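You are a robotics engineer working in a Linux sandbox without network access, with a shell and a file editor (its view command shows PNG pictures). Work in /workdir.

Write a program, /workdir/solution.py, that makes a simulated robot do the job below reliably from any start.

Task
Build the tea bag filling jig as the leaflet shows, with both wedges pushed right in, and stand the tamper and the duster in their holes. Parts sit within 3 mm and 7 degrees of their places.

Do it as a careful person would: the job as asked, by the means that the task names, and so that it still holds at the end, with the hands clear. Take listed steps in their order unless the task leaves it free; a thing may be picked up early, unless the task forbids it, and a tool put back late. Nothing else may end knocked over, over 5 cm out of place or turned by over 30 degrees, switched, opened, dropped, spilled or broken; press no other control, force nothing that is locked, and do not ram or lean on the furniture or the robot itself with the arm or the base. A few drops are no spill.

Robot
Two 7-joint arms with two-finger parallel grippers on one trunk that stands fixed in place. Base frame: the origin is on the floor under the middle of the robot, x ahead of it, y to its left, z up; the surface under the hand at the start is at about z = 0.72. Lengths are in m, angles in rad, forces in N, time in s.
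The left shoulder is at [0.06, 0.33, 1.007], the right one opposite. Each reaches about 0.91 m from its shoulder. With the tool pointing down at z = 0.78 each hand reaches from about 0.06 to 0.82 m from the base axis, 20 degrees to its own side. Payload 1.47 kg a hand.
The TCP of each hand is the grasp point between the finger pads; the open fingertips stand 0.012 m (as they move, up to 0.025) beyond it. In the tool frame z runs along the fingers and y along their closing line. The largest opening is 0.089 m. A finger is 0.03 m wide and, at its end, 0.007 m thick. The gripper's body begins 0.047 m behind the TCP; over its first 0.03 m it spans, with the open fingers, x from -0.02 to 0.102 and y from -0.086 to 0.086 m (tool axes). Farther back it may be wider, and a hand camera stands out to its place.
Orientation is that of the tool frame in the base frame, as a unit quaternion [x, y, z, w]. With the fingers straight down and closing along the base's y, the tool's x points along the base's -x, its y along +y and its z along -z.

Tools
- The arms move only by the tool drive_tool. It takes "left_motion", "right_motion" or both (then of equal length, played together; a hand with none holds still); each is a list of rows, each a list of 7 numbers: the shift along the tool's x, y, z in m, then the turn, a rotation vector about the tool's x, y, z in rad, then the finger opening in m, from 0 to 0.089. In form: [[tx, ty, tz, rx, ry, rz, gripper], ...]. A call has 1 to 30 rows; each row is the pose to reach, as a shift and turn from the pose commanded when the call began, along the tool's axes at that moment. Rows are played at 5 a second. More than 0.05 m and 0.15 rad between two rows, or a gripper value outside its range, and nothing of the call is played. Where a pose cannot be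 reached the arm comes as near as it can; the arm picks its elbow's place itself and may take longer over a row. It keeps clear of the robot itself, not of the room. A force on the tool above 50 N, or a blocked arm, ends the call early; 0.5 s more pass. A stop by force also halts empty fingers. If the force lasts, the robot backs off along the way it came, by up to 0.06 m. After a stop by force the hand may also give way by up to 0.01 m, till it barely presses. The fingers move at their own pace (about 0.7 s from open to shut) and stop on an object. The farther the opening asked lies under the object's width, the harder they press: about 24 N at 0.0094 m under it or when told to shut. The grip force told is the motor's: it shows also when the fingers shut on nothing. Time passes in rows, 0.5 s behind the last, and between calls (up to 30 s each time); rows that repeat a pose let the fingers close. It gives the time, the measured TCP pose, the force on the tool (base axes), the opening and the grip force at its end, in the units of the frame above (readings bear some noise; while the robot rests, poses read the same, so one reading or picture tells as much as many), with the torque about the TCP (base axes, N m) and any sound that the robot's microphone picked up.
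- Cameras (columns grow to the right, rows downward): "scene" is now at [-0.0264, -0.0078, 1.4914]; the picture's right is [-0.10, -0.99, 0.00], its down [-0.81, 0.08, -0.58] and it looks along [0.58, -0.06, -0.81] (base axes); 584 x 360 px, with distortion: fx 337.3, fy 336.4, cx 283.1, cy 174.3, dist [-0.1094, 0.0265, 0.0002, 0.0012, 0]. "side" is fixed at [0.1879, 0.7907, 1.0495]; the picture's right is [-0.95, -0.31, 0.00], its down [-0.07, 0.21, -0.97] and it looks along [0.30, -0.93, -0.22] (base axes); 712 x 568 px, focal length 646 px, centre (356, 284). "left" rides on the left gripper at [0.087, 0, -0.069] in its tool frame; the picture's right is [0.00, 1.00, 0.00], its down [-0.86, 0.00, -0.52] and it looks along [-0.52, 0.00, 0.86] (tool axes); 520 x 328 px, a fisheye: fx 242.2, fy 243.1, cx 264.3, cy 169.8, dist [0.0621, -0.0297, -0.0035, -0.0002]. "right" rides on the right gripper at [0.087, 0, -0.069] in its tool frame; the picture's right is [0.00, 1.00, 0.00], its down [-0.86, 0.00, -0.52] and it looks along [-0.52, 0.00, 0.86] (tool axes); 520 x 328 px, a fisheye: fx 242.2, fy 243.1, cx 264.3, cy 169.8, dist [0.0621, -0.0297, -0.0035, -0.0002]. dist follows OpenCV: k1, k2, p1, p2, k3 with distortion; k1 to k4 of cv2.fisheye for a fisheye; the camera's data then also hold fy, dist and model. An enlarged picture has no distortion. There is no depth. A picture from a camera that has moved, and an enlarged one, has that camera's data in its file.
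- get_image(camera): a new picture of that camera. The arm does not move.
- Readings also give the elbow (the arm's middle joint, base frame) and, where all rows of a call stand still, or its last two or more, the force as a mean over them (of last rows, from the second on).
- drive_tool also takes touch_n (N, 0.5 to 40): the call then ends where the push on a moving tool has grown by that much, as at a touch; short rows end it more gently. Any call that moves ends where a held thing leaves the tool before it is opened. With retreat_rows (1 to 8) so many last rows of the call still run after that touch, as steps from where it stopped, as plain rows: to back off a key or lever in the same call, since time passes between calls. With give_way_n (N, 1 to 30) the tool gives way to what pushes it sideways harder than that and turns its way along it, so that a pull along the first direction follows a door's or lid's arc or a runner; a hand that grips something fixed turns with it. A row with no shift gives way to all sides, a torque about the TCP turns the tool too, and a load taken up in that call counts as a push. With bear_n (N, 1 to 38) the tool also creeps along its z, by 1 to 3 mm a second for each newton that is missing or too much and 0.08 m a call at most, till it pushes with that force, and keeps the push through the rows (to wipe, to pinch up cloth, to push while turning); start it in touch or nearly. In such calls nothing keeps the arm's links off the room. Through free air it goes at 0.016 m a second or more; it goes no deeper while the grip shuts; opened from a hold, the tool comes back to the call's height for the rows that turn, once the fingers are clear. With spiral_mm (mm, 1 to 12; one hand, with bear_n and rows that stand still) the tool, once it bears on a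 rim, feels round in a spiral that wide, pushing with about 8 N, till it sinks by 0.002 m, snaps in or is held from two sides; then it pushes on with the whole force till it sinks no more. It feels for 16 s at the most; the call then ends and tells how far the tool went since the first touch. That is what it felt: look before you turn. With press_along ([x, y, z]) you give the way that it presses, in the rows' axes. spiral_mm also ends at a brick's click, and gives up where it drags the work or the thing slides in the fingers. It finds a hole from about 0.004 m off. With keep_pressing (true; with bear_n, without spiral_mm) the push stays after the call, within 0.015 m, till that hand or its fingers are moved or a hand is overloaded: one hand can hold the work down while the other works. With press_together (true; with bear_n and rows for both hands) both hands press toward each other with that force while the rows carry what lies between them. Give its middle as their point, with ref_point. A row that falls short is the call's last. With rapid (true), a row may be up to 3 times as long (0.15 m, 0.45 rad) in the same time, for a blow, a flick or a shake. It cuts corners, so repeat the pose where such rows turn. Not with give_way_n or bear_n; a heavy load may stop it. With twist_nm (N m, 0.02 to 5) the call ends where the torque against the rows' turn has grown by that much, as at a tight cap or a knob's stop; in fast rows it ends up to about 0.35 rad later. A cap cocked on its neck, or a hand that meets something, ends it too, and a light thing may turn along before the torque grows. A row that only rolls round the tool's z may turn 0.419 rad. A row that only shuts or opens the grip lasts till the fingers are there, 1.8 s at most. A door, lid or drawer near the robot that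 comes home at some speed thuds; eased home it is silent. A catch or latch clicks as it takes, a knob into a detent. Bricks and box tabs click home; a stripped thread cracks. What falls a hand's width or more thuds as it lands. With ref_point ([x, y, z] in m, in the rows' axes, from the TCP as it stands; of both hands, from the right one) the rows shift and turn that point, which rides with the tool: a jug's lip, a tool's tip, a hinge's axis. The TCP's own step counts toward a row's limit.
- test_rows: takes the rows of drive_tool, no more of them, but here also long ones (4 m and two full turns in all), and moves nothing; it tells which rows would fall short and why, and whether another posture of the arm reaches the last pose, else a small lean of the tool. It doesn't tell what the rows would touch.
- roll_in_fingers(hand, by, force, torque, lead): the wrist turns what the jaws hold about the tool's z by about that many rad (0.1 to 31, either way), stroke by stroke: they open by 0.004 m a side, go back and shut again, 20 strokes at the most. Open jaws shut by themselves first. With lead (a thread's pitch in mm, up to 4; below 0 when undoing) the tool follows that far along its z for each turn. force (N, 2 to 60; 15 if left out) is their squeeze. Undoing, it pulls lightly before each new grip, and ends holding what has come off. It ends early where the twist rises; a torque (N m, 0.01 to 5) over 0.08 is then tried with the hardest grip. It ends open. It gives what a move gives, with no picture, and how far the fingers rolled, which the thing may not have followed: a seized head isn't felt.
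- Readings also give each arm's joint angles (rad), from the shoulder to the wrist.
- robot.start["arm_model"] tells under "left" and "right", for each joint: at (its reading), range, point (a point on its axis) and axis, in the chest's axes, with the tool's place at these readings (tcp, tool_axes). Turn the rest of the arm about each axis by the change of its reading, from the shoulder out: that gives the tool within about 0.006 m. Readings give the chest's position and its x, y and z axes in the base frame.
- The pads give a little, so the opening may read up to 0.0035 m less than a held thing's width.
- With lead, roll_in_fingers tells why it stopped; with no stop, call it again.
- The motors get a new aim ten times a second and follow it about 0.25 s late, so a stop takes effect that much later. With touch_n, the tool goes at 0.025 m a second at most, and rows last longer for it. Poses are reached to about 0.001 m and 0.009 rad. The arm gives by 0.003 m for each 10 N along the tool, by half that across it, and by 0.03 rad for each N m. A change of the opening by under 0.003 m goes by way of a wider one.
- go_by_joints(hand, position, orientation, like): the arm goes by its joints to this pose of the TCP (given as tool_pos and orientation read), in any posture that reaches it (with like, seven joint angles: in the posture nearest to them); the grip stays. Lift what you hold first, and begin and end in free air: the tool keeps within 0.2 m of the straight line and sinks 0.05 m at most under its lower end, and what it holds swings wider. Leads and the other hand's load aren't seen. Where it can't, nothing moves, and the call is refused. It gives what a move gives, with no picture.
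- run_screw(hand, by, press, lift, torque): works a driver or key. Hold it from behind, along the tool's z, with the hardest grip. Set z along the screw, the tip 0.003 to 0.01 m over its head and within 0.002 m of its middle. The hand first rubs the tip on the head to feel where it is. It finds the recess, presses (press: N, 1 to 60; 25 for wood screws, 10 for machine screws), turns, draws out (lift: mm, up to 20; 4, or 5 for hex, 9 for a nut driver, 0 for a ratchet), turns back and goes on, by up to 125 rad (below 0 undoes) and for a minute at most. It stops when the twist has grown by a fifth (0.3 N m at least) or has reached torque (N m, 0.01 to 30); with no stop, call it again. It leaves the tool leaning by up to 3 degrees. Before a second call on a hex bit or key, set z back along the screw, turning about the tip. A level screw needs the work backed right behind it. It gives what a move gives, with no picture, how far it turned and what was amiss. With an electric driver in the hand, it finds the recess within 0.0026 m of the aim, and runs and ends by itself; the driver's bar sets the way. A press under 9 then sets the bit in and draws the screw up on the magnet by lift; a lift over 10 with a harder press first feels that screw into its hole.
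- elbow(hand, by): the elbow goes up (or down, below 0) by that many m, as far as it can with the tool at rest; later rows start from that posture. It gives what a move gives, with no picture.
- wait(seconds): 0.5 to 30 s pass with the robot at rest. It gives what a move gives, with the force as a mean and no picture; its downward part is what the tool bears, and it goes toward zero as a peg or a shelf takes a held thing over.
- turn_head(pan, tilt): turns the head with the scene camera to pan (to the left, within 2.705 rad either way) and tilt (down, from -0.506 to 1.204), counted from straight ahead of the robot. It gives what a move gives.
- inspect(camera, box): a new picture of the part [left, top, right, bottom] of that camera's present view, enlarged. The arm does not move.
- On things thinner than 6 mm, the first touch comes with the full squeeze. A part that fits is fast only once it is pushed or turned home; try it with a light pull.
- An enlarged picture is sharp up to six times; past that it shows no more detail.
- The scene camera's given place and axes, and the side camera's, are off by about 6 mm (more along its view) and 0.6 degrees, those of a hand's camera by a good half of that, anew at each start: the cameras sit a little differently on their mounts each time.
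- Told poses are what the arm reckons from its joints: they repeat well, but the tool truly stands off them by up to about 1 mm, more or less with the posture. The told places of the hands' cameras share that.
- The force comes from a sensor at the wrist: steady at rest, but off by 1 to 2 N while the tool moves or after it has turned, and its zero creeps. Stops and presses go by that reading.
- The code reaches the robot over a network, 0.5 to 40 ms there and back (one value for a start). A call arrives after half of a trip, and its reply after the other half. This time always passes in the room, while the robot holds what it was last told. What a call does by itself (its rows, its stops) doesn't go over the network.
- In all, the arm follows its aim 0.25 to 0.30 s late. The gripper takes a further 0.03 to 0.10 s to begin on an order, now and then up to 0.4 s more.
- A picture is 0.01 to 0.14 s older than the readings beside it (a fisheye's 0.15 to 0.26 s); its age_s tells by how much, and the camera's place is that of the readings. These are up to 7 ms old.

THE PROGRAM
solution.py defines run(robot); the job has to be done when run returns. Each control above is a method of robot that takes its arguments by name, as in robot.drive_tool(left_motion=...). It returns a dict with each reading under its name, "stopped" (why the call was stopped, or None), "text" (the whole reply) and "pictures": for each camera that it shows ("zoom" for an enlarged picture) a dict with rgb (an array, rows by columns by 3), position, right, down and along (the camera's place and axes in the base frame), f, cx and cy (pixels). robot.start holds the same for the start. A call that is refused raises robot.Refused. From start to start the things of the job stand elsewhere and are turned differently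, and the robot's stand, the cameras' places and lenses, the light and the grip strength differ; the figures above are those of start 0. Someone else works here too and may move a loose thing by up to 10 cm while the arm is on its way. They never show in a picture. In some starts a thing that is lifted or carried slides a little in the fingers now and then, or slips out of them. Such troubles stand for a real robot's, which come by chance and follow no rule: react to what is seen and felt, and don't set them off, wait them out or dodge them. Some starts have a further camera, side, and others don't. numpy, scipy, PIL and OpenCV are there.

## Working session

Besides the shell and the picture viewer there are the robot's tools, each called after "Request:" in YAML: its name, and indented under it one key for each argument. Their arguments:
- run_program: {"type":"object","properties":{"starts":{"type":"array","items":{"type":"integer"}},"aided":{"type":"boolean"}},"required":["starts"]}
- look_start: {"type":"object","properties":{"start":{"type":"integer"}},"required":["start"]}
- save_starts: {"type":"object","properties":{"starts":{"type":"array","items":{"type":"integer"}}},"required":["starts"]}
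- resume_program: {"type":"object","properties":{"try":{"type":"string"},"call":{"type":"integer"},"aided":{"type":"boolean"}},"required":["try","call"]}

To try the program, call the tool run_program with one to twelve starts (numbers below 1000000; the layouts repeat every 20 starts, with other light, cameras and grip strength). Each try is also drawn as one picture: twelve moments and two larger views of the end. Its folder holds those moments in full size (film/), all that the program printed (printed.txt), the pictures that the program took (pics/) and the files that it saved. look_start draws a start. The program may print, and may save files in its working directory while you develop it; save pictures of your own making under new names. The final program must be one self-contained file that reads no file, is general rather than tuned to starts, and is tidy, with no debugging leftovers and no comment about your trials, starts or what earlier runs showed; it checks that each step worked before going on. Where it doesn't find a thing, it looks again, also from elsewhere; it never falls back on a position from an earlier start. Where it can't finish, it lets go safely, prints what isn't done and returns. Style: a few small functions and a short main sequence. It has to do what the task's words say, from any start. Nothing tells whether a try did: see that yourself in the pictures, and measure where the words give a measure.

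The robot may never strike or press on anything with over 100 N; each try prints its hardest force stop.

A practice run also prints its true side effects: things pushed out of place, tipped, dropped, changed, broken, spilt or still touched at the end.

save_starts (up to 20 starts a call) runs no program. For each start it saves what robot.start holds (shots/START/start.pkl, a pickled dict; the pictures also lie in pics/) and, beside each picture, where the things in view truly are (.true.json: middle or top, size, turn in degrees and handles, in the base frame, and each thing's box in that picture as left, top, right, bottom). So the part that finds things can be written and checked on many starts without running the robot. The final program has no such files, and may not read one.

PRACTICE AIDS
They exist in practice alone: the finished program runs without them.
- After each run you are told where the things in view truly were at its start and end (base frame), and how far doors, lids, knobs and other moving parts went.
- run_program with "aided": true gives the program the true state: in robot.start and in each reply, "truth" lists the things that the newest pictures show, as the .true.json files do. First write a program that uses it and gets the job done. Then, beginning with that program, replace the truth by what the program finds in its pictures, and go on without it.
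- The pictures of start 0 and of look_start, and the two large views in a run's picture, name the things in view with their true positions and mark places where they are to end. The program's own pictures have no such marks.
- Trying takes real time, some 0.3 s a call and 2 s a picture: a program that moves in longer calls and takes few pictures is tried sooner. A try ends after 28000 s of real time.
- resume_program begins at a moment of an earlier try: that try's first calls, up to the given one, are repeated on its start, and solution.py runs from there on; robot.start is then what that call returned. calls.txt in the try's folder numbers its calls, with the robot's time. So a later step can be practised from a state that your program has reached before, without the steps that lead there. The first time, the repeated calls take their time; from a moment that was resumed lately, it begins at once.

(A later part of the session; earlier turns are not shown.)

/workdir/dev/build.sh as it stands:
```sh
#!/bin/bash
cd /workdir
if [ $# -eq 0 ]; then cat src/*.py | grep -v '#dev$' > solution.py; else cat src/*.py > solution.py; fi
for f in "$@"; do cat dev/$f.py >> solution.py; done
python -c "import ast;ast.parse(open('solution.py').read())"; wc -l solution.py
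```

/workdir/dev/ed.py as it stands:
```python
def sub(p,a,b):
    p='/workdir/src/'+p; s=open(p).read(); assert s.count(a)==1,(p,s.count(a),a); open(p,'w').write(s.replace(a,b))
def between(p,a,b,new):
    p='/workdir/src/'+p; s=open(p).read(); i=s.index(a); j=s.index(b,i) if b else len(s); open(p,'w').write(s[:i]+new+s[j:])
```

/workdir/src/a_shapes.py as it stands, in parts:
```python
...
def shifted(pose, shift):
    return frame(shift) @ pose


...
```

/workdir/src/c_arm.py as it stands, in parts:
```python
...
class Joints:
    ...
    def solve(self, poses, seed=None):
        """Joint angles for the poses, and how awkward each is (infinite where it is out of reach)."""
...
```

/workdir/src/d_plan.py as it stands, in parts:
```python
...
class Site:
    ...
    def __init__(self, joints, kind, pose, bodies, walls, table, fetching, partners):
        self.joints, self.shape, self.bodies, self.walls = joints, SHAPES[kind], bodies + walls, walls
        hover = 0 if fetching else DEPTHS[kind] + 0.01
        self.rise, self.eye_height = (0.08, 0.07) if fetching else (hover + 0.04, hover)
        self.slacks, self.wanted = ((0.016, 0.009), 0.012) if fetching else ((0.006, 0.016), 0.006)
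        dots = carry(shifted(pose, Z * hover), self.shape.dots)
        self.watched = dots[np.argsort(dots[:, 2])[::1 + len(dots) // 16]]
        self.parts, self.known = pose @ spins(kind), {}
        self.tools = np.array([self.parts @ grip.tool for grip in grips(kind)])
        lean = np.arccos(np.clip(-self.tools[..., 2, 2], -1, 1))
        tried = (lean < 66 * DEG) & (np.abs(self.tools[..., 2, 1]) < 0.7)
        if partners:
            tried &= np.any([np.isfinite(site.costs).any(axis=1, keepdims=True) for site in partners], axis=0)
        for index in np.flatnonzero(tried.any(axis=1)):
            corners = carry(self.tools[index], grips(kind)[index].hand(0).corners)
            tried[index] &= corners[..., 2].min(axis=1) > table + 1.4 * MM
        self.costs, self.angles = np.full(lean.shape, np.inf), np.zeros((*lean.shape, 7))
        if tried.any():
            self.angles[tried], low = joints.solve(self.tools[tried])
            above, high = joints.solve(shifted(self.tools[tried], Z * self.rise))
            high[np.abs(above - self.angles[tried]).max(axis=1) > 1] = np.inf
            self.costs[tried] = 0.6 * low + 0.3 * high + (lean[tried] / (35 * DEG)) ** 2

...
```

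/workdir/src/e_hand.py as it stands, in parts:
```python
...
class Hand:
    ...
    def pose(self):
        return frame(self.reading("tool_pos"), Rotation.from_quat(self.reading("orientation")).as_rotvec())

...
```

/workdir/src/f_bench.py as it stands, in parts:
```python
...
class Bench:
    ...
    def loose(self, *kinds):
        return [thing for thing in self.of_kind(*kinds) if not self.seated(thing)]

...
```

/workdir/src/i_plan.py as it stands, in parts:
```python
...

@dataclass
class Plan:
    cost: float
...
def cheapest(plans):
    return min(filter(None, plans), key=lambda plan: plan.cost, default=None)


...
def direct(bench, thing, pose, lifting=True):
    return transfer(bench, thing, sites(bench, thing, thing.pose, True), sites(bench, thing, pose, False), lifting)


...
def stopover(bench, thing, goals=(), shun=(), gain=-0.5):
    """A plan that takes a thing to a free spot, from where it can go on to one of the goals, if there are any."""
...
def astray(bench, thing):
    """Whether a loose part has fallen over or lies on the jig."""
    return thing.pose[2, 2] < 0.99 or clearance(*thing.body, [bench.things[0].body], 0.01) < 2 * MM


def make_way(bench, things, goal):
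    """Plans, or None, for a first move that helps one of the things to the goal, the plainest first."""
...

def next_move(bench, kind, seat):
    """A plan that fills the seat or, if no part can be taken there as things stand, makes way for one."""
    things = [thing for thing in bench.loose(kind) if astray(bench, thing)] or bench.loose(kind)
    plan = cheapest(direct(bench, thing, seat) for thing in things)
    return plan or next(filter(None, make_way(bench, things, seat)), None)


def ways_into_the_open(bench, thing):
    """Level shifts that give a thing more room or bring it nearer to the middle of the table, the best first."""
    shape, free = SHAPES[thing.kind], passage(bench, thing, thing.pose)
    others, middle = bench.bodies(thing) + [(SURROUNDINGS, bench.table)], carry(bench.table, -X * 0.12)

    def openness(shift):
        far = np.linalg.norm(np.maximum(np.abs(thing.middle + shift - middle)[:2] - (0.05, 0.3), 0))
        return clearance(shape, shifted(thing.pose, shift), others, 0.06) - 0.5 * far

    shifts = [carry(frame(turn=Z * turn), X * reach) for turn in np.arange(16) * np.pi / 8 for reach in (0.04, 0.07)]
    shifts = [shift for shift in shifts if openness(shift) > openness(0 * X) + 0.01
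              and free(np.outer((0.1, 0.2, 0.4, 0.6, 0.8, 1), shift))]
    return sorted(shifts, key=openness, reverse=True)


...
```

```bash
cd /workdir; cat src/h_find.py; cat dev/dbg.py
```

```text
# ---------------------------------------------------------------- finding the things

WOOD, BLUE, RED, BROWN, GREY = (0.3, 1.0), (-2, -0.25), (0.7, 2), (0.12, 0.8), (-0.15, 0.15)     # ranges of warmth

# For each kind: how many there are, the turn after which it looks the same, its colour, and points (mm) that show it.
LOOKS = {
    "bar": (1, 180, WOOD, [(0, 0, 11), *block((-165, -62, 62, 165), (-20, 20), (11,))]),
    "tool rack": (1, 360, WOOD, [(0, 0, 23), *block((-22, 22), (-100, -55, 58, 100), (23,))]),
    "funnel rack": (1, 90, WOOD, [(0, 0, 29), *block((-52, 52), (-20, 20), (29,)), *block((-20, 20), (-52, 52), (29,))]),
    "upright": (2, 180, WOOD, [(0, 0, 90), (0, 0, 121), *block((0,), (-14, 14), (35, 85))]),
    "holder": (4, 180, BLUE, [(0, 0, 10), *block((-19, 19), (-11, 11), (10,))]),
    "duster": (1, 0, RED, [(0, 0, 45), (0, 0, 32)]),
    "tamper": (1, 0, BROWN, [(0, 0, 82), (0, 0, 55)]),
    "funnel": (4, 0, GREY, [(0, 0, 65), (0, 0, 45)]),
    "wedge": (2, 360, BROWN, [(10, 0, 10), (15, 0, 6), (-5, 0, 5)]),
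}
RACK_PLACES = {"upright": [("tool rack", (0, y, 4), np.pi / 2) for y in (85, 30)],
               "tamper": [("tool rack", (0, -25, 4), 0)], "duster": [("tool rack", (0, -80, 4), 0)],
               "funnel": [("funnel rack", place, 0) for place in block((-42, 42), (-42, 42), (4,))]}
ON_THE_TABLE, ANYHOW = spread_of((10, 10, 0.5), (0.3, 0.3, 12)), spread_of((6, 6, 4), (8, 8, 8))
UNCHANGED, LIKELY, CERTAIN = 0.95, 1.1, 1.25     # marks of a match


def coloured(views, points, colour):
    """The share of sightings in which each set of points has the colour."""
    tints = warmth(views, points)
    return np.sum((tints > colour[0]) & (tints < colour[1]), axis=(0, 2)) / (np.isfinite(tints).sum(axis=(0, 2)) + 0.1)


def table_grid(bench, step):
    xs, ys = (np.arange(*span, step / MM) for span in (TABLE_X, TABLE_Y))
    return carry(bench.table, block(xs, ys, (0,)) * MM).reshape(len(xs), len(ys), 3)


def with_colour(kind, poses, views, share=1.0):
    """Those poses at which the views show the kind's colour."""
    colour, cores = LOOKS[kind][2:]
    least = share * {BLUE: 0.35, WOOD: 0.7}.get(colour, 0.6)
    return poses[coloured(views, carry(poses, np.array(cores) * MM), colour) > least] if len(poses) else poses


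def standing_poses(bench, kind, views, step):
    """Poses on the table at which the views' colours allow a thing of this kind to stand."""
    _, period, colour, cores = LOOKS[kind]
    core = np.array(cores[0]) * MM
    spots = table_grid(bench, step).reshape(-1, 1, 3) + Z * core[2]
    spots = spots[(coloured(views, spots, colour) > 0.25 + 0.17 * (colour != BLUE)) & (least_gaps(spots, bench.bodies(), 0.01) > 2 * MM)]
    turns = np.arange(0, max(period, 1) * DEG, min(1.2 * step / SHAPES[kind].radius, 15 * DEG))
    poses = np.repeat([[frame(turn=Z * turn) @ frame(-core) for turn in turns]], len(spots), axis=0)
    poses[:, :, :3, 3] += spots
    return with_colour(kind, poses.reshape(-1, 4, 4), views)


class Ground:
    """The heights at which a falling thing meets something: with and without what is up on the uprights."""
    STEP = 2 * MM

    def __init__(self, bench):
        self.grid = table_grid(bench, self.STEP)
        self.into, self.layers = inverse(frame(self.grid[0, 0], turn_of(bench.table))), np.repeat([self.grid[..., 2]], 2, 0)
        for shape, pose in bench.bodies():
            tops = shape.exits(carry(inverse(pose), self.grid.reshape(-1, 3)), carry(inverse(pose), 100 * Z))
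            layers = self.layers[int(lowest(shape, pose) > TABLE_Z + 0.05):]
            np.maximum(layers, self.grid[..., 2] + (100 - TABLE_Z) * tops.reshape(layers.shape[1:]), out=layers)

    def under(self, points, layer):
        cells = (carry(self.into, points.reshape(-1, 3))[:, :2] / self.STEP).round().astype(int)
        cells = np.clip(cells, 0, np.array(self.grid.shape[:2]) - 1).T.reshape(2, *points.shape[:-1])
        return self.layers[layer, cells[0], cells[1]]

    def settle(self, shape, poses, layer):
        """Let each pose down and tip it until it rests."""
        dots = shape.dots[::1 + len(shape.dots) // 150]
        turns, middles = poses[:, :3, :3], carry(poses, dots.mean(axis=0)[None])
        for angle in 16 * DEG * 0.75 ** np.arange(11):
            arms = (dots - dots.mean(axis=0)) @ turns.transpose(0, 2, 1)
            sunk = self.under(middles + arms, layer) - arms[..., 2]
            lever = arms[np.arange(len(arms)), sunk.argmax(axis=1)]
            turns = Rotation.from_rotvec(unit(np.cross(lever, Z)) * angle).as_matrix() @ turns
        middles[:, 0, 2] = sunk.max(axis=1)
        return poses_of(turns, middles[:, 0] - turns @ dots.mean(axis=0))


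def unexplained(views, bodies):
    """Copies of the views that leave out the edges of the bodies."""
    copies = [copy(view) for view in views]
    for view in copies:
        known = np.zeros(view.free.shape, np.uint8)
        for shape, pose in bodies:
            for pixel in view.project(carry(pose, shape.points[view.visible(shape, pose, bodies)])):
                cv2.circle(known, pixel.round().astype(int), 1 + int(2 * MM * view.scale(pose[:3, 3])), 1, -1)
        view.free = view.free & (known == 0)
    return copies


def clutter(views, bodies, places, radius):
    """How thickly edges that none of the bodies explains lie round each place."""
    found = []
    for view, bare in zip(views, unexplained(views, bodies)):
        edges = np.linalg.norm(view.field(1), axis=2) ** 2 * bare.free
        density = cv2.GaussianBlur(edges, (0, 0), 0.35 * radius * view.scale(places.mean(axis=0)))
        found.append(np.where(view.shows(places, bodies), lookup(density, view.project(places))[:, 0], np.nan))
    return np.nansum(found, axis=0) / (np.isfinite(found).sum(axis=0) + 1)


def strange_places(bench, ground, views, radius):
    """The places where such edges have grown most since the first survey, each with its layer of the ground."""
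    grid = ground.grid[::4, ::4].reshape(-1, 3)
    places, layers = np.tile(grid, (2, 1)), np.repeat((0, 1), len(grid))
    places[:, 2] = ground.under(places, layers) + 0.012
    growth = clutter(views, bench.bodies(), places, radius) - clutter(*bench.at_first, places, radius)
    for _ in range(12):
        best = growth.argmax()
        log("   strange", np.round(carry(inverse(bench.jig), places[best]) * 1000), layers[best], round(growth[best], 2))  #dev
        yield places[best], layers[best]
        growth[np.linalg.norm(places - places[best], axis=1) < max(0.8 * radius, 0.03)] = -1


def dropped_poses(shape, rest, ground, place, layer):
    """Many poses in which a thing may have come to lie near a place, much as in one of its rests."""
    chance, count = np.random.default_rng(0), 5000
    shifts = chance.uniform(-1, 1, (count, 3)) * (0.015 + 0.5 * shape.radius)
    turns = Rotation.from_rotvec(Z * chance.uniform(0, 2 * np.pi, (count, 1))).as_matrix()
    return ground.settle(shape, poses_of(turns, place + shifts) @ rest, layer)


def edge_match(shape, pose, views, blockers):
    """How well the edges of the views run along a shape's visible edges, up to 1."""
    total, length = 0.0, 1e-9
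    for view in views:
        index = view.visible(shape, pose, blockers)
        if len(index):
            fitting, weight = agreement(view, carry(pose, shape.points[index]), shape.tangents[index] @ pose[:3, :3].T, 1)
            total, length = total + fitting * weight @ shape.lengths[index], length + weight @ shape.lengths[index]
    return total / length


def mark_of(shape, match, views, blockers):
    """How far the views bear a match out, from 0 to 2."""
    return (edge_match(shape, match.pose, views, blockers) + match.quality) * min(1, match.seen / 0.3)


def matches_among(bench, shape, poses, views, step, count, spread=ON_THE_TABLE):
    """Fits that start from the most promising poses, each with its mark."""
    poses, marks = shortlist(shape, np.reshape(poses, (-1, 4, 4)), views, step)
    middles, found = carry(poses, shape.middle[None])[:, 0], []
    while len(found) < count and np.any(marks > 0.15):
        best = marks.argmax()
        marks[np.linalg.norm(middles - middles[best], axis=1) < max(0.015, 0.25 * shape.radius)] = 0
        match = fit(shape, poses[best], views, spread, bench.bodies(), 1.2 * step, frame(middles[best]))
        found.append((mark_of(shape, match, views, bench.bodies()), match.pose))
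    return found


def match_near(bench, shape, pose, views):
    match = search(shape, pose, views, ANYHOW, bench.bodies(), most=5000)
    return mark_of(shape, match, views, bench.bodies()), match.pose


def fallen_matches(bench, kind, ground, views, bare, place, layer):
    """Matches near a place for each way in which a thing can lie; edges that were there at first count against them."""
    seeing = [k for k, view in enumerate(views) if view.shows(place[None], bench.bodies())[0]]
    shape, views, bare, found = SHAPES[kind], [views[k] for k in seeing], [bare[k] for k in seeing], []
    for rest in rests(kind) if seeing else ():
        poses = with_colour(kind, dropped_poses(shape, rest, ground, place, layer), views, 0.5)
        found += matches_among(bench, shape, poses, bare, 0.004 + 0.02 * shape.radius, 1, ANYHOW)
    found = [max((mark, pose), match_near(bench, shape, pose, bare), key=itemgetter(0)) for mark, pose in found if mark > 0.8]
    flat = [laid_flat(kind, pose, bench.jig[2, 3]) for _, pose in found]
    found += [(mark + 0.05, pose) for mark, pose in matches_among(bench, shape, flat, bare, 0.002, 1)] if flat else []
    before, bodies = unexplained(*bench.at_first), bench.at_first[1]
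    return [(mark - 2 * max(0, edge_match(shape, pose, before, bodies) - 0.25), pose) for mark, pose in found]


def match_lists(bench, kind, views, earlier):
    """Lists of matches for things: in racks, standing, as they were earlier, in seats, and fallen."""
    shape, bare = SHAPES[kind], unexplained(views, bench.bodies())
    step = 0.008 if shape.radius > 0.08 else 0.005
    places = [rack.pose @ frame(np.array(place) * MM, Z * turn)
              for name, place, turn in RACK_PLACES.get(kind, ()) for rack in bench.of_kind(name)]
    yield matches_among(bench, shape, places, bare, step, 8)
    standing = matches_among(bench, shape, standing_poses(bench, kind, views, step), bare, step, 2 * LOOKS[kind][0] + 3)
    if not (bench.at_first and kind in DEPTHS):
        yield standing
        return
    ground = Ground(bench)
    yield standing + [match for mark, pose in standing if mark > LIKELY and kind != "bar"
                      for match in fallen_matches(bench, kind, ground, views, bare, carry(pose, shape.middle), 0)]
    for pose in earlier + [bench.jig @ seat for seat in seats(kind)]:
        yield [match_near(bench, shape, pose, bare)]
    for place, layer in strange_places(bench, ground, views, shape.radius):
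        yield fallen_matches(bench, kind, ground, views, bare, place, layer)


def adopt(bench, kind, matches, least):
    """Add the best matches that do not run into what is known, till there are enough things of the kind."""
    for mark, pose in sorted(matches, key=itemgetter(0), reverse=True):
        thing, dots = Thing(kind, pose), carry(pose, SHAPES[kind].dots)
        if mark > least and bench.missing(kind):
            room = least_gaps(dots[None, dots[:, 2] > thing.middle[2]], bench.bodies(), 0.01)[0]
            apart = all(np.linalg.norm(other.middle - thing.middle) > 0.012 for other in bench.of_kind(kind))
            if apart and (room > -4 * MM or bench.seated(thing)):
                log("   adopt", kind, round(mark, 2), round(room * 1000), fmt(inverse(bench.jig) @ pose))  #dev
                bench.things.append(thing)


def seek(bench, views, lost=()):
    """Look in the views for all that is missing; the search for a kind ends early on matches that leave no doubt."""
    for kind in filter(bench.missing, LOOKS):
        matches = []
        for found in match_lists(bench, kind, views, [thing.pose for thing in lost if thing.kind == kind]):
            matches += found
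            log("   find", kind, sorted((round(float(m), 2) for m, _ in found), reverse=True)[:7])  #dev
            adopt(bench, kind, found, CERTAIN)
            if not bench.missing(kind):
                break
        adopt(bench, kind, matches, LIKELY)


def follow_base(bench, views):
    """Move the jig, with all that is seated in it, to where the views show its base."""
    jig = [thing for thing in bench.things if thing.kind == "base" or bench.seated(thing)]
    for reach in (4, 50):
        match = search(SHAPES["base"], bench.jig, views, spread_of((reach, reach, 0.3), (0.05, 0.05, 0.5 + reach / 6)),
                       [thing.body for thing in jig[1:]] if reach < 10 else (), most=5000)
        log("   base", round(match.quality, 2), fmt(inverse(bench.jig) @ match.pose))  #dev
        if match.quality > 0.6:
            for thing in jig:
                thing.pose = match.pose @ inverse(bench.jig) @ thing.pose
            bench.jig = match.pose
            return


def still_there(bench, thing, views):
    shape, others = SHAPES[thing.kind], bench.bodies(thing)
    match = fit(shape, thing.pose, views, spread_of((2, 2, 1), (1, 1, 2)), others)
    log("   stock", thing.kind, bench.seated(thing), round(match.quality, 2), round(mark_of(shape, match, views, others), 2), fmt(inverse(thing.pose) @ match.pose))  #dev
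    thing.pose = match.pose
    return mark_of(shape, match, views, others) > UNCHANGED


def take_stock(bench, swerves=(0, 25, -25)):
    """Look over the table again, if need be from other sides too: keep what is in its place and seek the rest."""
    for swerve in swerves:
        views = [view for _, view in table_pictures(bench, swerve)]
        keep_survey(bench, views)  #dev
        follow_base(bench, views)
        lost = [thing for thing in bench.things[1:] if not still_there(bench, thing, views)]
        bench.things = [thing for thing in bench.things if thing not in lost]
        seek(bench, views, lost)
        if not bench.missing(*LOOKS):
            return


def survey(bench):
    """Find everything for the first time."""
    views = first_views(bench)
    keep_survey(bench, views)  #dev
    bench.things = [Thing("base", bench.jig)]
    seek(bench, views)
    if bench.missing(*LOOKS):
        take_stock(bench, (25, -25))
    for view in views:
        view.filtered.clear()
    bench.at_first = views, bench.bodies()
def draw(view,items,zoom=1.0,blockers=(),crop=None):
    im=cv2.resize(view.rgb.astype(np.uint8)[:,:,::-1],None,fx=zoom,fy=zoom,interpolation=cv2.INTER_CUBIC).copy()
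    allpx=[]
    for it in items:
        shape,pose=it[:2]; col=it[2] if len(it)>2 else (0,255,0)
        idx=view.visible(shape,pose,[b for b in blockers if b[1] is not pose])
        px=(view.project(carry(pose,shape.points[idx]))+0.5)*zoom-0.5; allpx.append(px)
        for u,v in px: cv2.circle(im,(int(round(u*16)),int(round(v*16))),10,col,-1,cv2.LINE_AA,4)
    if crop is not None:
        px=np.vstack(allpx); lo=np.maximum(px.min(0)-crop,0).astype(int); hi=(px.max(0)+crop).astype(int); im=im[lo[1]:hi[1],lo[0]:hi[0]]
    return im
def sheet(ims,cols,size,name):
    res=[]
    for im in ims:
        k=min(size[1]/im.shape[0],size[0]/im.shape[1])
        a=cv2.resize(im,None,fx=k,fy=k,interpolation=cv2.INTER_CUBIC if k>1 else cv2.INTER_AREA)
        c=np.zeros((size[1],size[0],3),np.uint8); c[:a.shape[0],:a.shape[1]]=a[:size[1],:size[0]]; res.append(c)
    while len(res)%cols: res.append(np.zeros_like(res[0]))
    cv2.imwrite(name,np.vstack([np.hstack(res[i:i+cols]) for i in range(0,len(res),cols)]))
def fmt(T): return f"{np.round(T[:3,3]*1000,1)} {np.round(turn_of(T)/DEG,2)}"
KIND={'jig base':'base','bag holder':'holder','upright':'upright','funnel bar':'bar','locking wedge':'wedge','leaf funnel':'funnel','leaf tamper':'tamper','leaf duster':'duster'}
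def true_pose(t):
    k=KIND[t['name']]
    return k,frame([*t['centre'][:2],t['foot_top_z'][0]],Z*DEG*(t['yaw']+(90 if k=='base' else 0)))
def truth_of(start):
    import json,glob
    T={}
    for f in glob.glob(f'/workdir/shots/{start%20}/pics/*.true.json'):
        for t in json.load(open(f))['things']: T[(t['name'],tuple(t['centre']))]=t
    return [true_pose(t) for t in T.values()]
import pickle,time
def log(*a):
    with open('log.txt','a') as f: print(*a,file=f)
def save(n,o): pickle.dump(o,open(n+'.pkl','wb'))
def pack(v): return dict(rgb=v.rgb.astype(np.uint8),told=v.told,pose=v.pose,f=v.f,centre=v.centre,free=np.packbits(v.free))
def unpack_view(d):
    T=d['told']; v=View(dict(rgb=d['rgb'],right=T[:3,0],down=T[:3,1],along=T[:3,2],position=T[:3,3],f=d['f'],cx=d['centre'][0]+.5,cy=d['centre'][1]+.5),inverse(T)@d['pose'])
    v.free=np.unpackbits(d['free'])[:v.free.size].reshape(v.free.shape)>0
    return v
def load_pic(path):
    import json
    d=json.load(open(path.replace('.png','.json'))); d['rgb']=cv2.imread(path)[:,:,::-1].copy(); return d
class Spy:
    def __init__(s,robot): s._r=robot; s.start=robot.start; s.Refused=robot.Refused; s.n=0; s.last=robot.start
    def __getattr__(s,name):
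        def f(**a):
            try: r=getattr(s._r,name)(**a)
            except s._r.Refused as e: log('   REFUSED',name,str(e)[:300]); raise
            s.n+=1; s.last=r
            h=a.get('hand') or ('left' if 'left_motion' in a else 'right' if 'right_motion' in a else None)
            if h:
                o={k:v for k,v in a.items() if k not in('hand','left_motion','right_motion','position','orientation','like')}
                row=np.round(np.array(a[h+'_motion'][-1])*1000,1).tolist() if name=='drive_tool' else ''
                log(f"   #{s.n} {r['clock']:.0f}s {h[0]} {name[:5]} {row} {o or ''} -> {np.round(np.array(r[h+'_tool_pos'])*1000,1).tolist()} F{np.round(r[h+'_wrist_force'],1).tolist()} g{r[h+'_finger_gap']*1000:.1f} q{np.round(r[h+'_joint angles'],2).tolist()} {(r['stopped'] or '')[:150]}")
            for k in ('sound','sounds'):
                if r.get(k): log('   SOUND',r[k])
            return r
        return f
def load_data(i):
    d=pickle.load(open(f'/workdir/data/{i}.pkl','rb')); return d['jig'],[unpack_view(v) for v in d['views']]
def sharpness(shape,pose,views,blockers=(),sig=0.7):
    a=b=0
    for v in views:
        idx=v.visible(shape,pose,blockers)
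        if len(idx)<5: continue
        px,n,st=v.trace(carry(pose,shape.points[idx]),shape.tangents[idx]@pose[:3,:3].T)
        off,clear=edge_offsets(v,px,n,3*sig+0.5); w=st*shape.lengths[idx]
        a+=np.sum(w*clear*np.exp(-off**2/2/sig**2)); b+=w.sum()
    return a/max(b,1e-9)
def tune(build,params,cases,step=0.6,rounds=3,sig=0.7,reach=2*MM):
    """cases: list of [pose, views, spread, blockers]"""
    def score(p,keep=False):
        sh=build(**p); t=0
        for c in cases:
            m=fit(sh,c[0],c[1],c[2],c[3],reach=reach); t+=sharpness(sh,m.pose,c[1],c[3],sig)
            if keep: c[0]=m.pose
        return t/len(cases)
    for r in range(rounds):
        s0=score(params,True)
        for k in params:
            lo,hi=(score({**params,k:params[k]+d}) for d in(-step,step))
            cur=lo-2*s0+hi
            d=np.clip(step*(lo-hi)/(2*cur),-1.5*step,1.5*step) if cur<0 else step*np.sign(hi-lo)
            s1=score({**params,k:params[k]+d})
            if s1>s0: params[k]+=d; s0=s1
        print(round(s0,3),{k:round(float(v),2) for k,v in params.items()},flush=True); step*=0.7
    return params
DEBUG=False

KEPT=[0]
def keep(tag,kind,pose,views,hand,bench):
    KEPT[0]+=1
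    save(f'k{KEPT[0]:03d}_{tag}_{kind}',dict(kind=kind,pose=pose,views=[pack(v) for v in views],tool=hand.pose,jig=bench.jig,things=[(t.kind,t.pose) for t in bench.things if t is not hand.load],clock=bench.readings['clock']))
def snapshot(bench,tag):
    n=bench.robot.n
    save(f's{n:03d}_{tag}',dict(n=n,start={k:(v if k!='pictures' else {c:{a:(b if a!='rgb' else np.zeros((*b.shape[:2],0))) for a,b in p.items()} for c,p in v.items()}) for k,v in bench.robot.start.items() if k!='truth'},
        readings={k:v for k,v in bench.readings.items() if k not in('pictures','arm_model','truth')},jig=bench.jig,mounts=bench.mounts,head=bench.head,
        table=bench.table,things=[(t.kind,t.pose) for t in bench.things],hands=[(h.aim,h.opening,h.parked) for h in bench.hands]))
def restore(robot,d):
    robot.start=d['start']; robot.n=d['n']; b=Bench(robot); b.readings.update(d['readings'])
    b.jig,b.mounts,b.head,b.surveyed=d['jig'],d['mounts'],d['head'],True
    b.things=[Thing(*t[:2]) for t in d['things']]; b.table=d.get('table',b.jig)
    if 'first' in d: b.at_first=([unpack_view(v) for v in d['first'][0]],[(SHAPES[t[0]],t[1]) for t in d['first'][1]])
    for h,v in zip(b.hands,d['hands']): h.aim,h.opening,h.parked=v
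    return b
def keep_survey(bench,views):
    save(f'v{bench.robot.n:03d}',dict(jig=bench.jig,table=bench.table,views=[pack(v) for v in views],things=[(t.kind,t.pose) for t in bench.things]))
def offline(d):
    class R:
        n=0
    return restore(R(),d)
```

```bash
cd /workdir; cat > /tmp/e.py <<'EOF'
exec(open('/workdir/dev/ed.py').read())
between('i_plan.py','def next_move(','def ways_into_the_open','''def next_move(bench, kind, seat):
    """A plan that fills the seat or, if no part can be taken there with ease as things stand, makes way for one."""
    things = [thing for thing in bench.loose(kind) if astray(bench, thing)] or bench.loose(kind)
    plan = cheapest(direct(bench, thing, seat) for thing in things)
    if plan and plan.cost > 2 * REGRIP_COST and kind in STEADY:
        detour = stopover(bench, plan.thing, [seat])
        return detour if detour and detour.cost + REGRIP_COST < plan.cost else plan
    return plan or next(filter(None, make_way(bench, things, seat)), None)


''')
sub('i_plan.py','''@dataclass
class Plan:''','''REGRIP_COST = 2.2
STEADY = ("holder", "upright", "wedge")      # the parts that stand well on the bare table


@dataclass
class Plan:''')
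EOF
cat dev/ed.py; python /tmp/e.py; sed -n '/def next_move/,/def ways_into/p' src/i_plan.py; dev/build.sh dbg; cat dev/t18.py; cat dev/L.py
```

```text
def sub(p,a,b):
    p='/workdir/src/'+p; s=open(p).read(); assert s.count(a)==1,(p,s.count(a),a); open(p,'w').write(s.replace(a,b))
def between(p,a,b,new):
    p='/workdir/src/'+p; s=open(p).read(); i=s.index(a); j=s.index(b,i) if b else len(s); open(p,'w').write(s[:i]+new+s[j:])
def next_move(bench, kind, seat):
    """A plan that fills the seat or, if no part can be taken there with ease as things stand, makes way for one."""
    things = [thing for thing in bench.loose(kind) if astray(bench, thing)] or bench.loose(kind)
    plan = cheapest(direct(bench, thing, seat) for thing in things)
    if plan and plan.cost > 2 * REGRIP_COST and kind in STEADY:
        detour = stopover(bench, plan.thing, [seat])
        return detour if detour and detour.cost + REGRIP_COST < plan.cost else plan
    return plan or next(filter(None, make_way(bench, things, seat)), None)


def ways_into_the_open(bench, thing):
2013 solution.py
exec(open('/workdir/dev/L.py').read())
# plan whole builds offline from the true layouts, including routes
class Fake:
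    Refused=KeyError
for i in map(int,sys.argv[1:]):
    st=pickle.load(open(f'shots/{i}/start.pkl','rb')); R=Fake(); R.start=st
    b=Bench(R); b.jig=b.table=pickle.load(open(f'data/things{i}.pkl','rb'))[0][1]; b.surveyed=True; b.things=[Thing('base',b.jig)]
    if os.path.exists(f'data/things{i}.pkl'): b.things=[Thing(*t[:2]) for t in pickle.load(open(f'data/things{i}.pkl','rb'))]
    else:
        for kind in LOOKS: find(b,kind,vs,rests(kind)[:1])
        pickle.dump([(t.kind,t.pose) for t in b.things],open(f'data/things{i}.pkl','wb'))
    out=[]; t0=time.time()
    for n in range(25):
        step=next(open_steps(b),None)
        if step is None: break
        if step[1] is not bring: continue
        kind,seat=step[2:]; things=b.loose(kind)
        t=time.time(); plan=next_move(b,kind,seat)
        if not plan: out.append('STUCK '+kind); break
        tag='' if sits(kind,plan.down.part,seat) else f'WAY({time.time()-t:.0f}s)'
        h=plan.hand; s=f"{tag}{plan.thing.kind[:2]}{h.name[0].upper()}{plan.cost:.1f}"
        if kind in('tamper','duster'): s+=f"@{np.degrees(np.arctan2(*plan.down.tool[1::-1,0])):.0f}/{np.degrees(np.arccos(-plan.down.tool[2,2])):.0f}"
        h.aim=plan.up.tool; b.readings[h.name+'_joint angles']=h.joints.solve(h.aim[None])[0][0]; b.readings[h.name+'_finger_gap']=plan.grip.width
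        h.load,h.grasp=plan.thing,inverse(plan.grip.tool); k=plan.thing.kind
        goal=shifted(plan.down.tool,Z*0.025) if tag else shifted(plan.down.tool,Z*0.02+(seat[:3,0] if k=='wedge' else Z)*(DEPTHS.get(k,0.016)+0.003))
        if not(tag and k=='bar'):
            try:
                r=b.route(h,goal); s+='v'*(len(r)-2)+(f"^{max(p[2,3] for p,_ in r)-0.72:.2f}" if len(r)>2 else '')
            except Trouble: s+='NOROUTE'; r=[0]*3
            if len(r)>2 and os.environ.get('WHY'):
                A,B=b.lifts(h,h.aim,h.reading('joint angles')),b.lifts(h,goal); print(s,'lifts',len(A),len(B),np.round(h.aim[:3,3],2),np.round(goal[:3,3],2))
                if A and B:
                  for a,c in ((A[0],B[0]),(A[-1],B[-1])):
                    path=np.linspace(a[1],c[1],11); P=h.joints.forward(path)[0]; t,w=b.room(h,P,path)
                    print('   ',np.round(a[1],2),np.round(c[1],2),'\n     t',np.round(t*1000).astype(int),'w',np.round(w*1000).astype(int),'l',np.round(link_room(h.joints,path,b.walls(h))*1000).astype(int))
        h.load=None; plan.thing.pose=plan.down.part; out.append(s)
    print(i,*out,f'{time.time()-t0:.0f}s',flush=True)
import os
os.environ['OPENBLAS_NUM_THREADS']='1'; os.environ['OMP_NUM_THREADS']='1'
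import cv2; cv2.setNumThreads(1)
import glob,pickle,sys
for _f in sorted(glob.glob('/workdir/src/*.py'))+['/workdir/dev/dbg.py']:
    exec(compile(open(_f).read(),_f,'exec'))
np.set_printoptions(suppress=True,linewidth=200)
log=lambda *a: print(*a) if DEBUG else None
```

```bash
cd /workdir; (timeout 560 python dev/t18.py 0 1 2 3 4 5 6 7 8 9 > /tmp/a.txt 2>&1 &) ; timeout 560 python dev/t18.py 10 11 12 13 14 15 16 17 18 19 > /tmp/b.txt 2>&1; sleep 15; cat /tmp/a.txt /tmp/b.txt
```

```text
0 hoR0.3 hoR0.0 hoR0.4 hoR0.1 upR0.4 upR0.5 baR0.5 weR1.6 weL5.1 fuR0.6v^0.32 fuR0.6 fuL0.3v^0.24 fuL0.1 taR0.5@180/0 duR0.7@165/10 27s
1 hoR0.0 hoR0.1 hoR0.2 hoR0.6 upR0.2 upR0.3 baR1.4 weR2.3 weL1.8 fuR0.3 fuR0.4 fuL0.2v^0.25 fuL1.0 taR0.5@165/10 duR0.7@165/10 25s
2 hoR0.2 hoR0.8 hoR2.1 WAY(6s)hoR1.0 hoR0.4 upR0.8 upR0.8 WAY(11s)fuR1.7v^0.18 WAY(11s)baL11.2 baL0.5 weR2.8 weL1.5 fuR0.0 fuL0.1 fuL0.0 fuL0.1 taR0.4@-180/0 duR0.7@165/10 63s
3 hoR0.2 hoR0.4 hoR0.4 hoR3.8 upR0.3 upR0.5 baR2.7 weR2.0 weL1.8 fuR0.4 fuR0.8 fuL0.3 fuL0.0 taR0.5@165/10 duR0.7@165/10 34s
4 hoR0.4 hoR0.3 hoR0.4 hoR0.7 upR0.6 upR0.3 baR0.7 weR2.6 weR3.9 fuR0.3 fuR0.5 fuL0.5 fuL0.2 taR0.5@165/10 duR0.7@165/10 29s
5 hoR0.1 hoR0.2 hoR0.3 hoR1.5 upR0.1 upR0.5 baR2.9 weR2.3 weL1.5 fuR0.7 fuL1.1 fuL0.9 fuL0.4 taR0.6@165/10 duR0.6@165/10 25s
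6 hoR0.1 hoR0.1 hoR0.4 hoR2.7v^0.27 upR0.3 upR1.5 baR1.4 weR2.2 weL1.5 fuR0.3 fuL0.4 fuL0.2 fuL0.1 taR0.4@180/0 duR0.6@165/10 28s
7 hoR0.1 hoR0.3 hoR0.5 hoR2.5 upR0.5 upR0.9v^0.22 WAY(14s)baR7.0 baR0.1 weL2.9 weL2.1 fuL0.4v^0.28 fuL0.1 fuL0.0 fuL0.1 taR0.4@180/0 duR0.6@180/0 55s
8 hoR0.2 hoR0.2 hoR0.4 hoR0.1 upR0.2 upR1.6v^0.38 baR1.4 weR2.5 weL2.3 fuR0.3 fuR0.5 fuL0.3 fuL0.0 taR0.5@-180/0 duR0.7@165/10 29s
10 hoR0.0 hoR0.1 hoR0.4v^0.16 hoR2.2 upR0.2 upR1.3 baL1.0 WAY(3s)weL2.7 weR1.7 weL1.7 fuL0.9v^0.28 fuL0.3 fuL0.2 fuL0.1 taR0.4@180/0 duR0.6@165/10 29s
11 hoR0.2 hoR0.2 hoR0.6 hoR1.1 upR0.1 upR1.8v^0.24 baR0.2 weR1.9 weL1.8 fuR1.2v^0.37 fuR1.3 fuL0.6v^0.24 fuL2.0 taR0.5@165/10 duR0.7@165/10 26s
12 hoR0.2 hoR0.3 hoR0.8 WAY(4s)hoR0.9 hoR0.1 upR0.2 upR0.2 baR0.5 weR1.8 weL5.7 fuR0.7 fuL0.3 fuL0.1 fuL0.0 taR0.4@180/0 duR0.7@165/10 30s
13 hoR0.1 hoR0.2 hoR0.4 hoR0.4 upR0.1 upR0.4 baR0.4 weR2.5 weL1.8 fuR0.5 fuL0.5v^0.24 fuL0.2 fuL0.2 taR0.4@-180/0 duR0.7@165/10 24s
14 hoR0.6 hoR0.3 hoR0.7 WAY(6s)hoR2.4 hoR0.7v^0.16 upR0.1 upR1.4 baL3.3 WAY(4s)weL1.9 weR1.8 WAY(6s)fuL0.0 weL4.3 fuR0.3 fuL0.3 fuL0.2 fuL0.1 taR0.4@-180/0 duR0.6@165/10 42s
15 hoR0.1 hoR0.1 hoR0.2 hoR4.2 upR0.4 upR0.8 baL0.5 weR2.8 weL1.6 fuL0.3v^0.26 fuL0.1 fuL0.1 fuL0.2 taR0.4@-180/0 duR0.6@165/10 38s
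16 hoR0.4 hoR0.5 hoR0.5 WAY(5s)hoR1.7 hoR0.0 upR0.0 upR0.6 baR1.3 weR1.6 WAY(4s)weL3.0 weR1.9NOROUTE fuR0.3 fuR0.4 fuL1.0v^0.25 fuL0.6 taR0.5@165/10 duR0.7@165/10 35s
17 hoR0.4 hoR0.7 hoR1.1 hoR0.9 upR0.2 upR0.6 WAY(12s)baL7.5 baR1.7 weR1.8 weL1.6 fuR0.1 fuR0.4 fuL0.8 fuL0.3 taR0.5@165/10 duR0.6@165/10 42s
18 hoR0.2 hoR0.3 hoR0.6 hoR1.4 upR0.4 upR0.5 baR0.6 weR2.0 weL1.9 fuL0.6v^0.24 fuL0.3 fuL0.2 fuL0.2 taR0.4@180/0 duR0.7@165/10 31s
19 hoR0.1 hoR0.0 hoR0.5v^0.24 hoR1.5 upR0.1 upR0.7 baR0.1 weR3.3 weL1.7 fuR0.6 fuR1.2 fuL0.9 fuL1.9 taR0.5@165/10 duR0.6@165/10 30s
```

```bash
cd /workdir; WHY=1 timeout 560 python dev/t18.py 16 2>&1 | cut -c1-260; cat /tmp/a.txt | tail -1
```

```text
weR1.9NOROUTE lifts 4 0 [ 0.46 -0.05  0.75] [0.66 0.02 0.88]
fuL1.0v^0.25 lifts 4 2 [0.66 0.24 0.8 ] [ 0.66 -0.13  0.94]
    [ 0.1   0.46  0.    1.9   0.42  0.54 -0.99] [ 0.62  0.84  0.    0.94  0.17  1.05 -0.5 ] 
     t [32 22 34 40 40 27  8  9 20 32 30] w [33 21 13  6  1  0  2  8 17 30 40] l [50 50 50 50 50 50 50 50 50 50 50]
    [ 0.08  0.29  0.    1.78  0.3   0.82 -0.86] [ 0.61  0.86  0.    0.79  0.16  1.18 -0.48] 
     t [40 40 40 40 40 40 40 40 40 40 40] w [40 40 30 23 19 18 20 26 35 40 40] l [50 50 50 50 50 50 50 50 50 50 50]
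16 hoR0.4 hoR0.5 hoR0.5 WAY(4s)hoR1.7 hoR0.0 upR0.0 upR0.6 baR1.3 weR1.6 WAY(4s)weL3.0 weR1.9NOROUTE fuR0.3 fuR0.4 fuL1.0v^0.25 fuL0.6 taR0.5@165/10 duR0.7@165/10 40s
9 hoR0.0 hoR0.0 hoR0.7 WAY(5s)hoR1.3 hoR0.4 upR0.4 upR0.5 baR2.4 weR2.1 WAY(2s)weL3.8 weR2.6 fuR0.0 fuR0.4 fuL1.9 fuL1.2 taR0.5@165/10 duR0.7@165/10 32s
```

```bash
cd /workdir; cat > /tmp/e.py <<'EOF'
exec(open('/workdir/dev/ed.py').read())
sub('d_plan.py','''            above, high = joints.solve(shifted(self.tools[tried], Z * self.rise))
''','''            aside = pose[:3, 0] * hover * (kind == "wedge")
            above, high = joints.solve(shifted(self.tools[tried], Z * self.rise + aside))
''')
EOF
python /tmp/e.py; (timeout 560 python dev/t18.py 0 2 4 6 8 10 12 14 16 18 > /tmp/a.txt 2>&1 &) ; timeout 560 python dev/t18.py 1 3 5 7 9 11 13 15 17 19 > /tmp/b.txt 2>&1; sleep 25; cat /tmp/a.txt /tmp/b.txt | sed -E 's/ hoR.* ba/ ba/; s/ fu[RL].* ta/ ta/'
```

```text
0 baR0.5 weR1.6 weL5.0 taR0.5@180/0 duR0.7@165/10 34s
2 baL0.5 weR2.8 weL1.5 taR0.4@-180/0 duR0.7@165/10 56s
4 baR0.7 weR2.6 weR3.9 taR0.5@165/10 duR0.7@165/10 23s
6 baR1.4 weR2.2 weL1.5 taR0.4@180/0 duR0.6@165/10 37s
8 baR1.4 weR2.5 weL2.3 taR0.5@-180/0 duR0.7@165/10 28s
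10 baL1.0 WAY(3s)weL2.7 weR1.7 weL1.7 taR0.4@180/0 duR0.6@165/10 32s
12 baR0.5 weR1.8 weL5.7 taR0.4@180/0 duR0.7@165/10 40s
14 baL3.3 WAY(10s)weL1.9 weR1.8 WAY(8s)fuL0.0 weL4.3 taR0.4@-180/0 duR0.6@165/10 49s
16 baR1.3 weR1.6 WAY(3s)weL3.2 weL2.1 taR0.5@165/10 duR0.7@165/10 31s
1 baR1.4 weR2.3 weL1.8 taR0.5@165/10 duR0.7@165/10 38s
3 baR2.7 weR2.0 weL1.8 taR0.5@165/10 duR0.7@165/10 29s
5 baR2.9 weR2.3 weL1.5 taR0.6@165/10 duR0.6@165/10 23s
7 baR0.1 weR3.5 weL2.1 taR0.4@180/0 duR0.6@180/0 45s
9 baR2.4 weR2.1 WAY(2s)weL3.9 weL2.8 taR0.5@165/10 duR0.7@165/10 29s
11 baR0.2 weR1.9 weL1.8 taR0.5@165/10 duR0.7@165/10 36s
13 baR0.4 weR2.5 weL1.8 taR0.4@-180/0 duR0.7@165/10 26s
15 baL0.5 weR2.8 weL1.6 taR0.4@-180/0 duR0.6@165/10 32s
17 baR1.7 weR1.8 weL1.6 taR0.5@165/10 duR0.6@165/10 39s
19 baR0.1 weR3.3 weL1.7 taR0.5@165/10 duR0.6@165/10 29s
```

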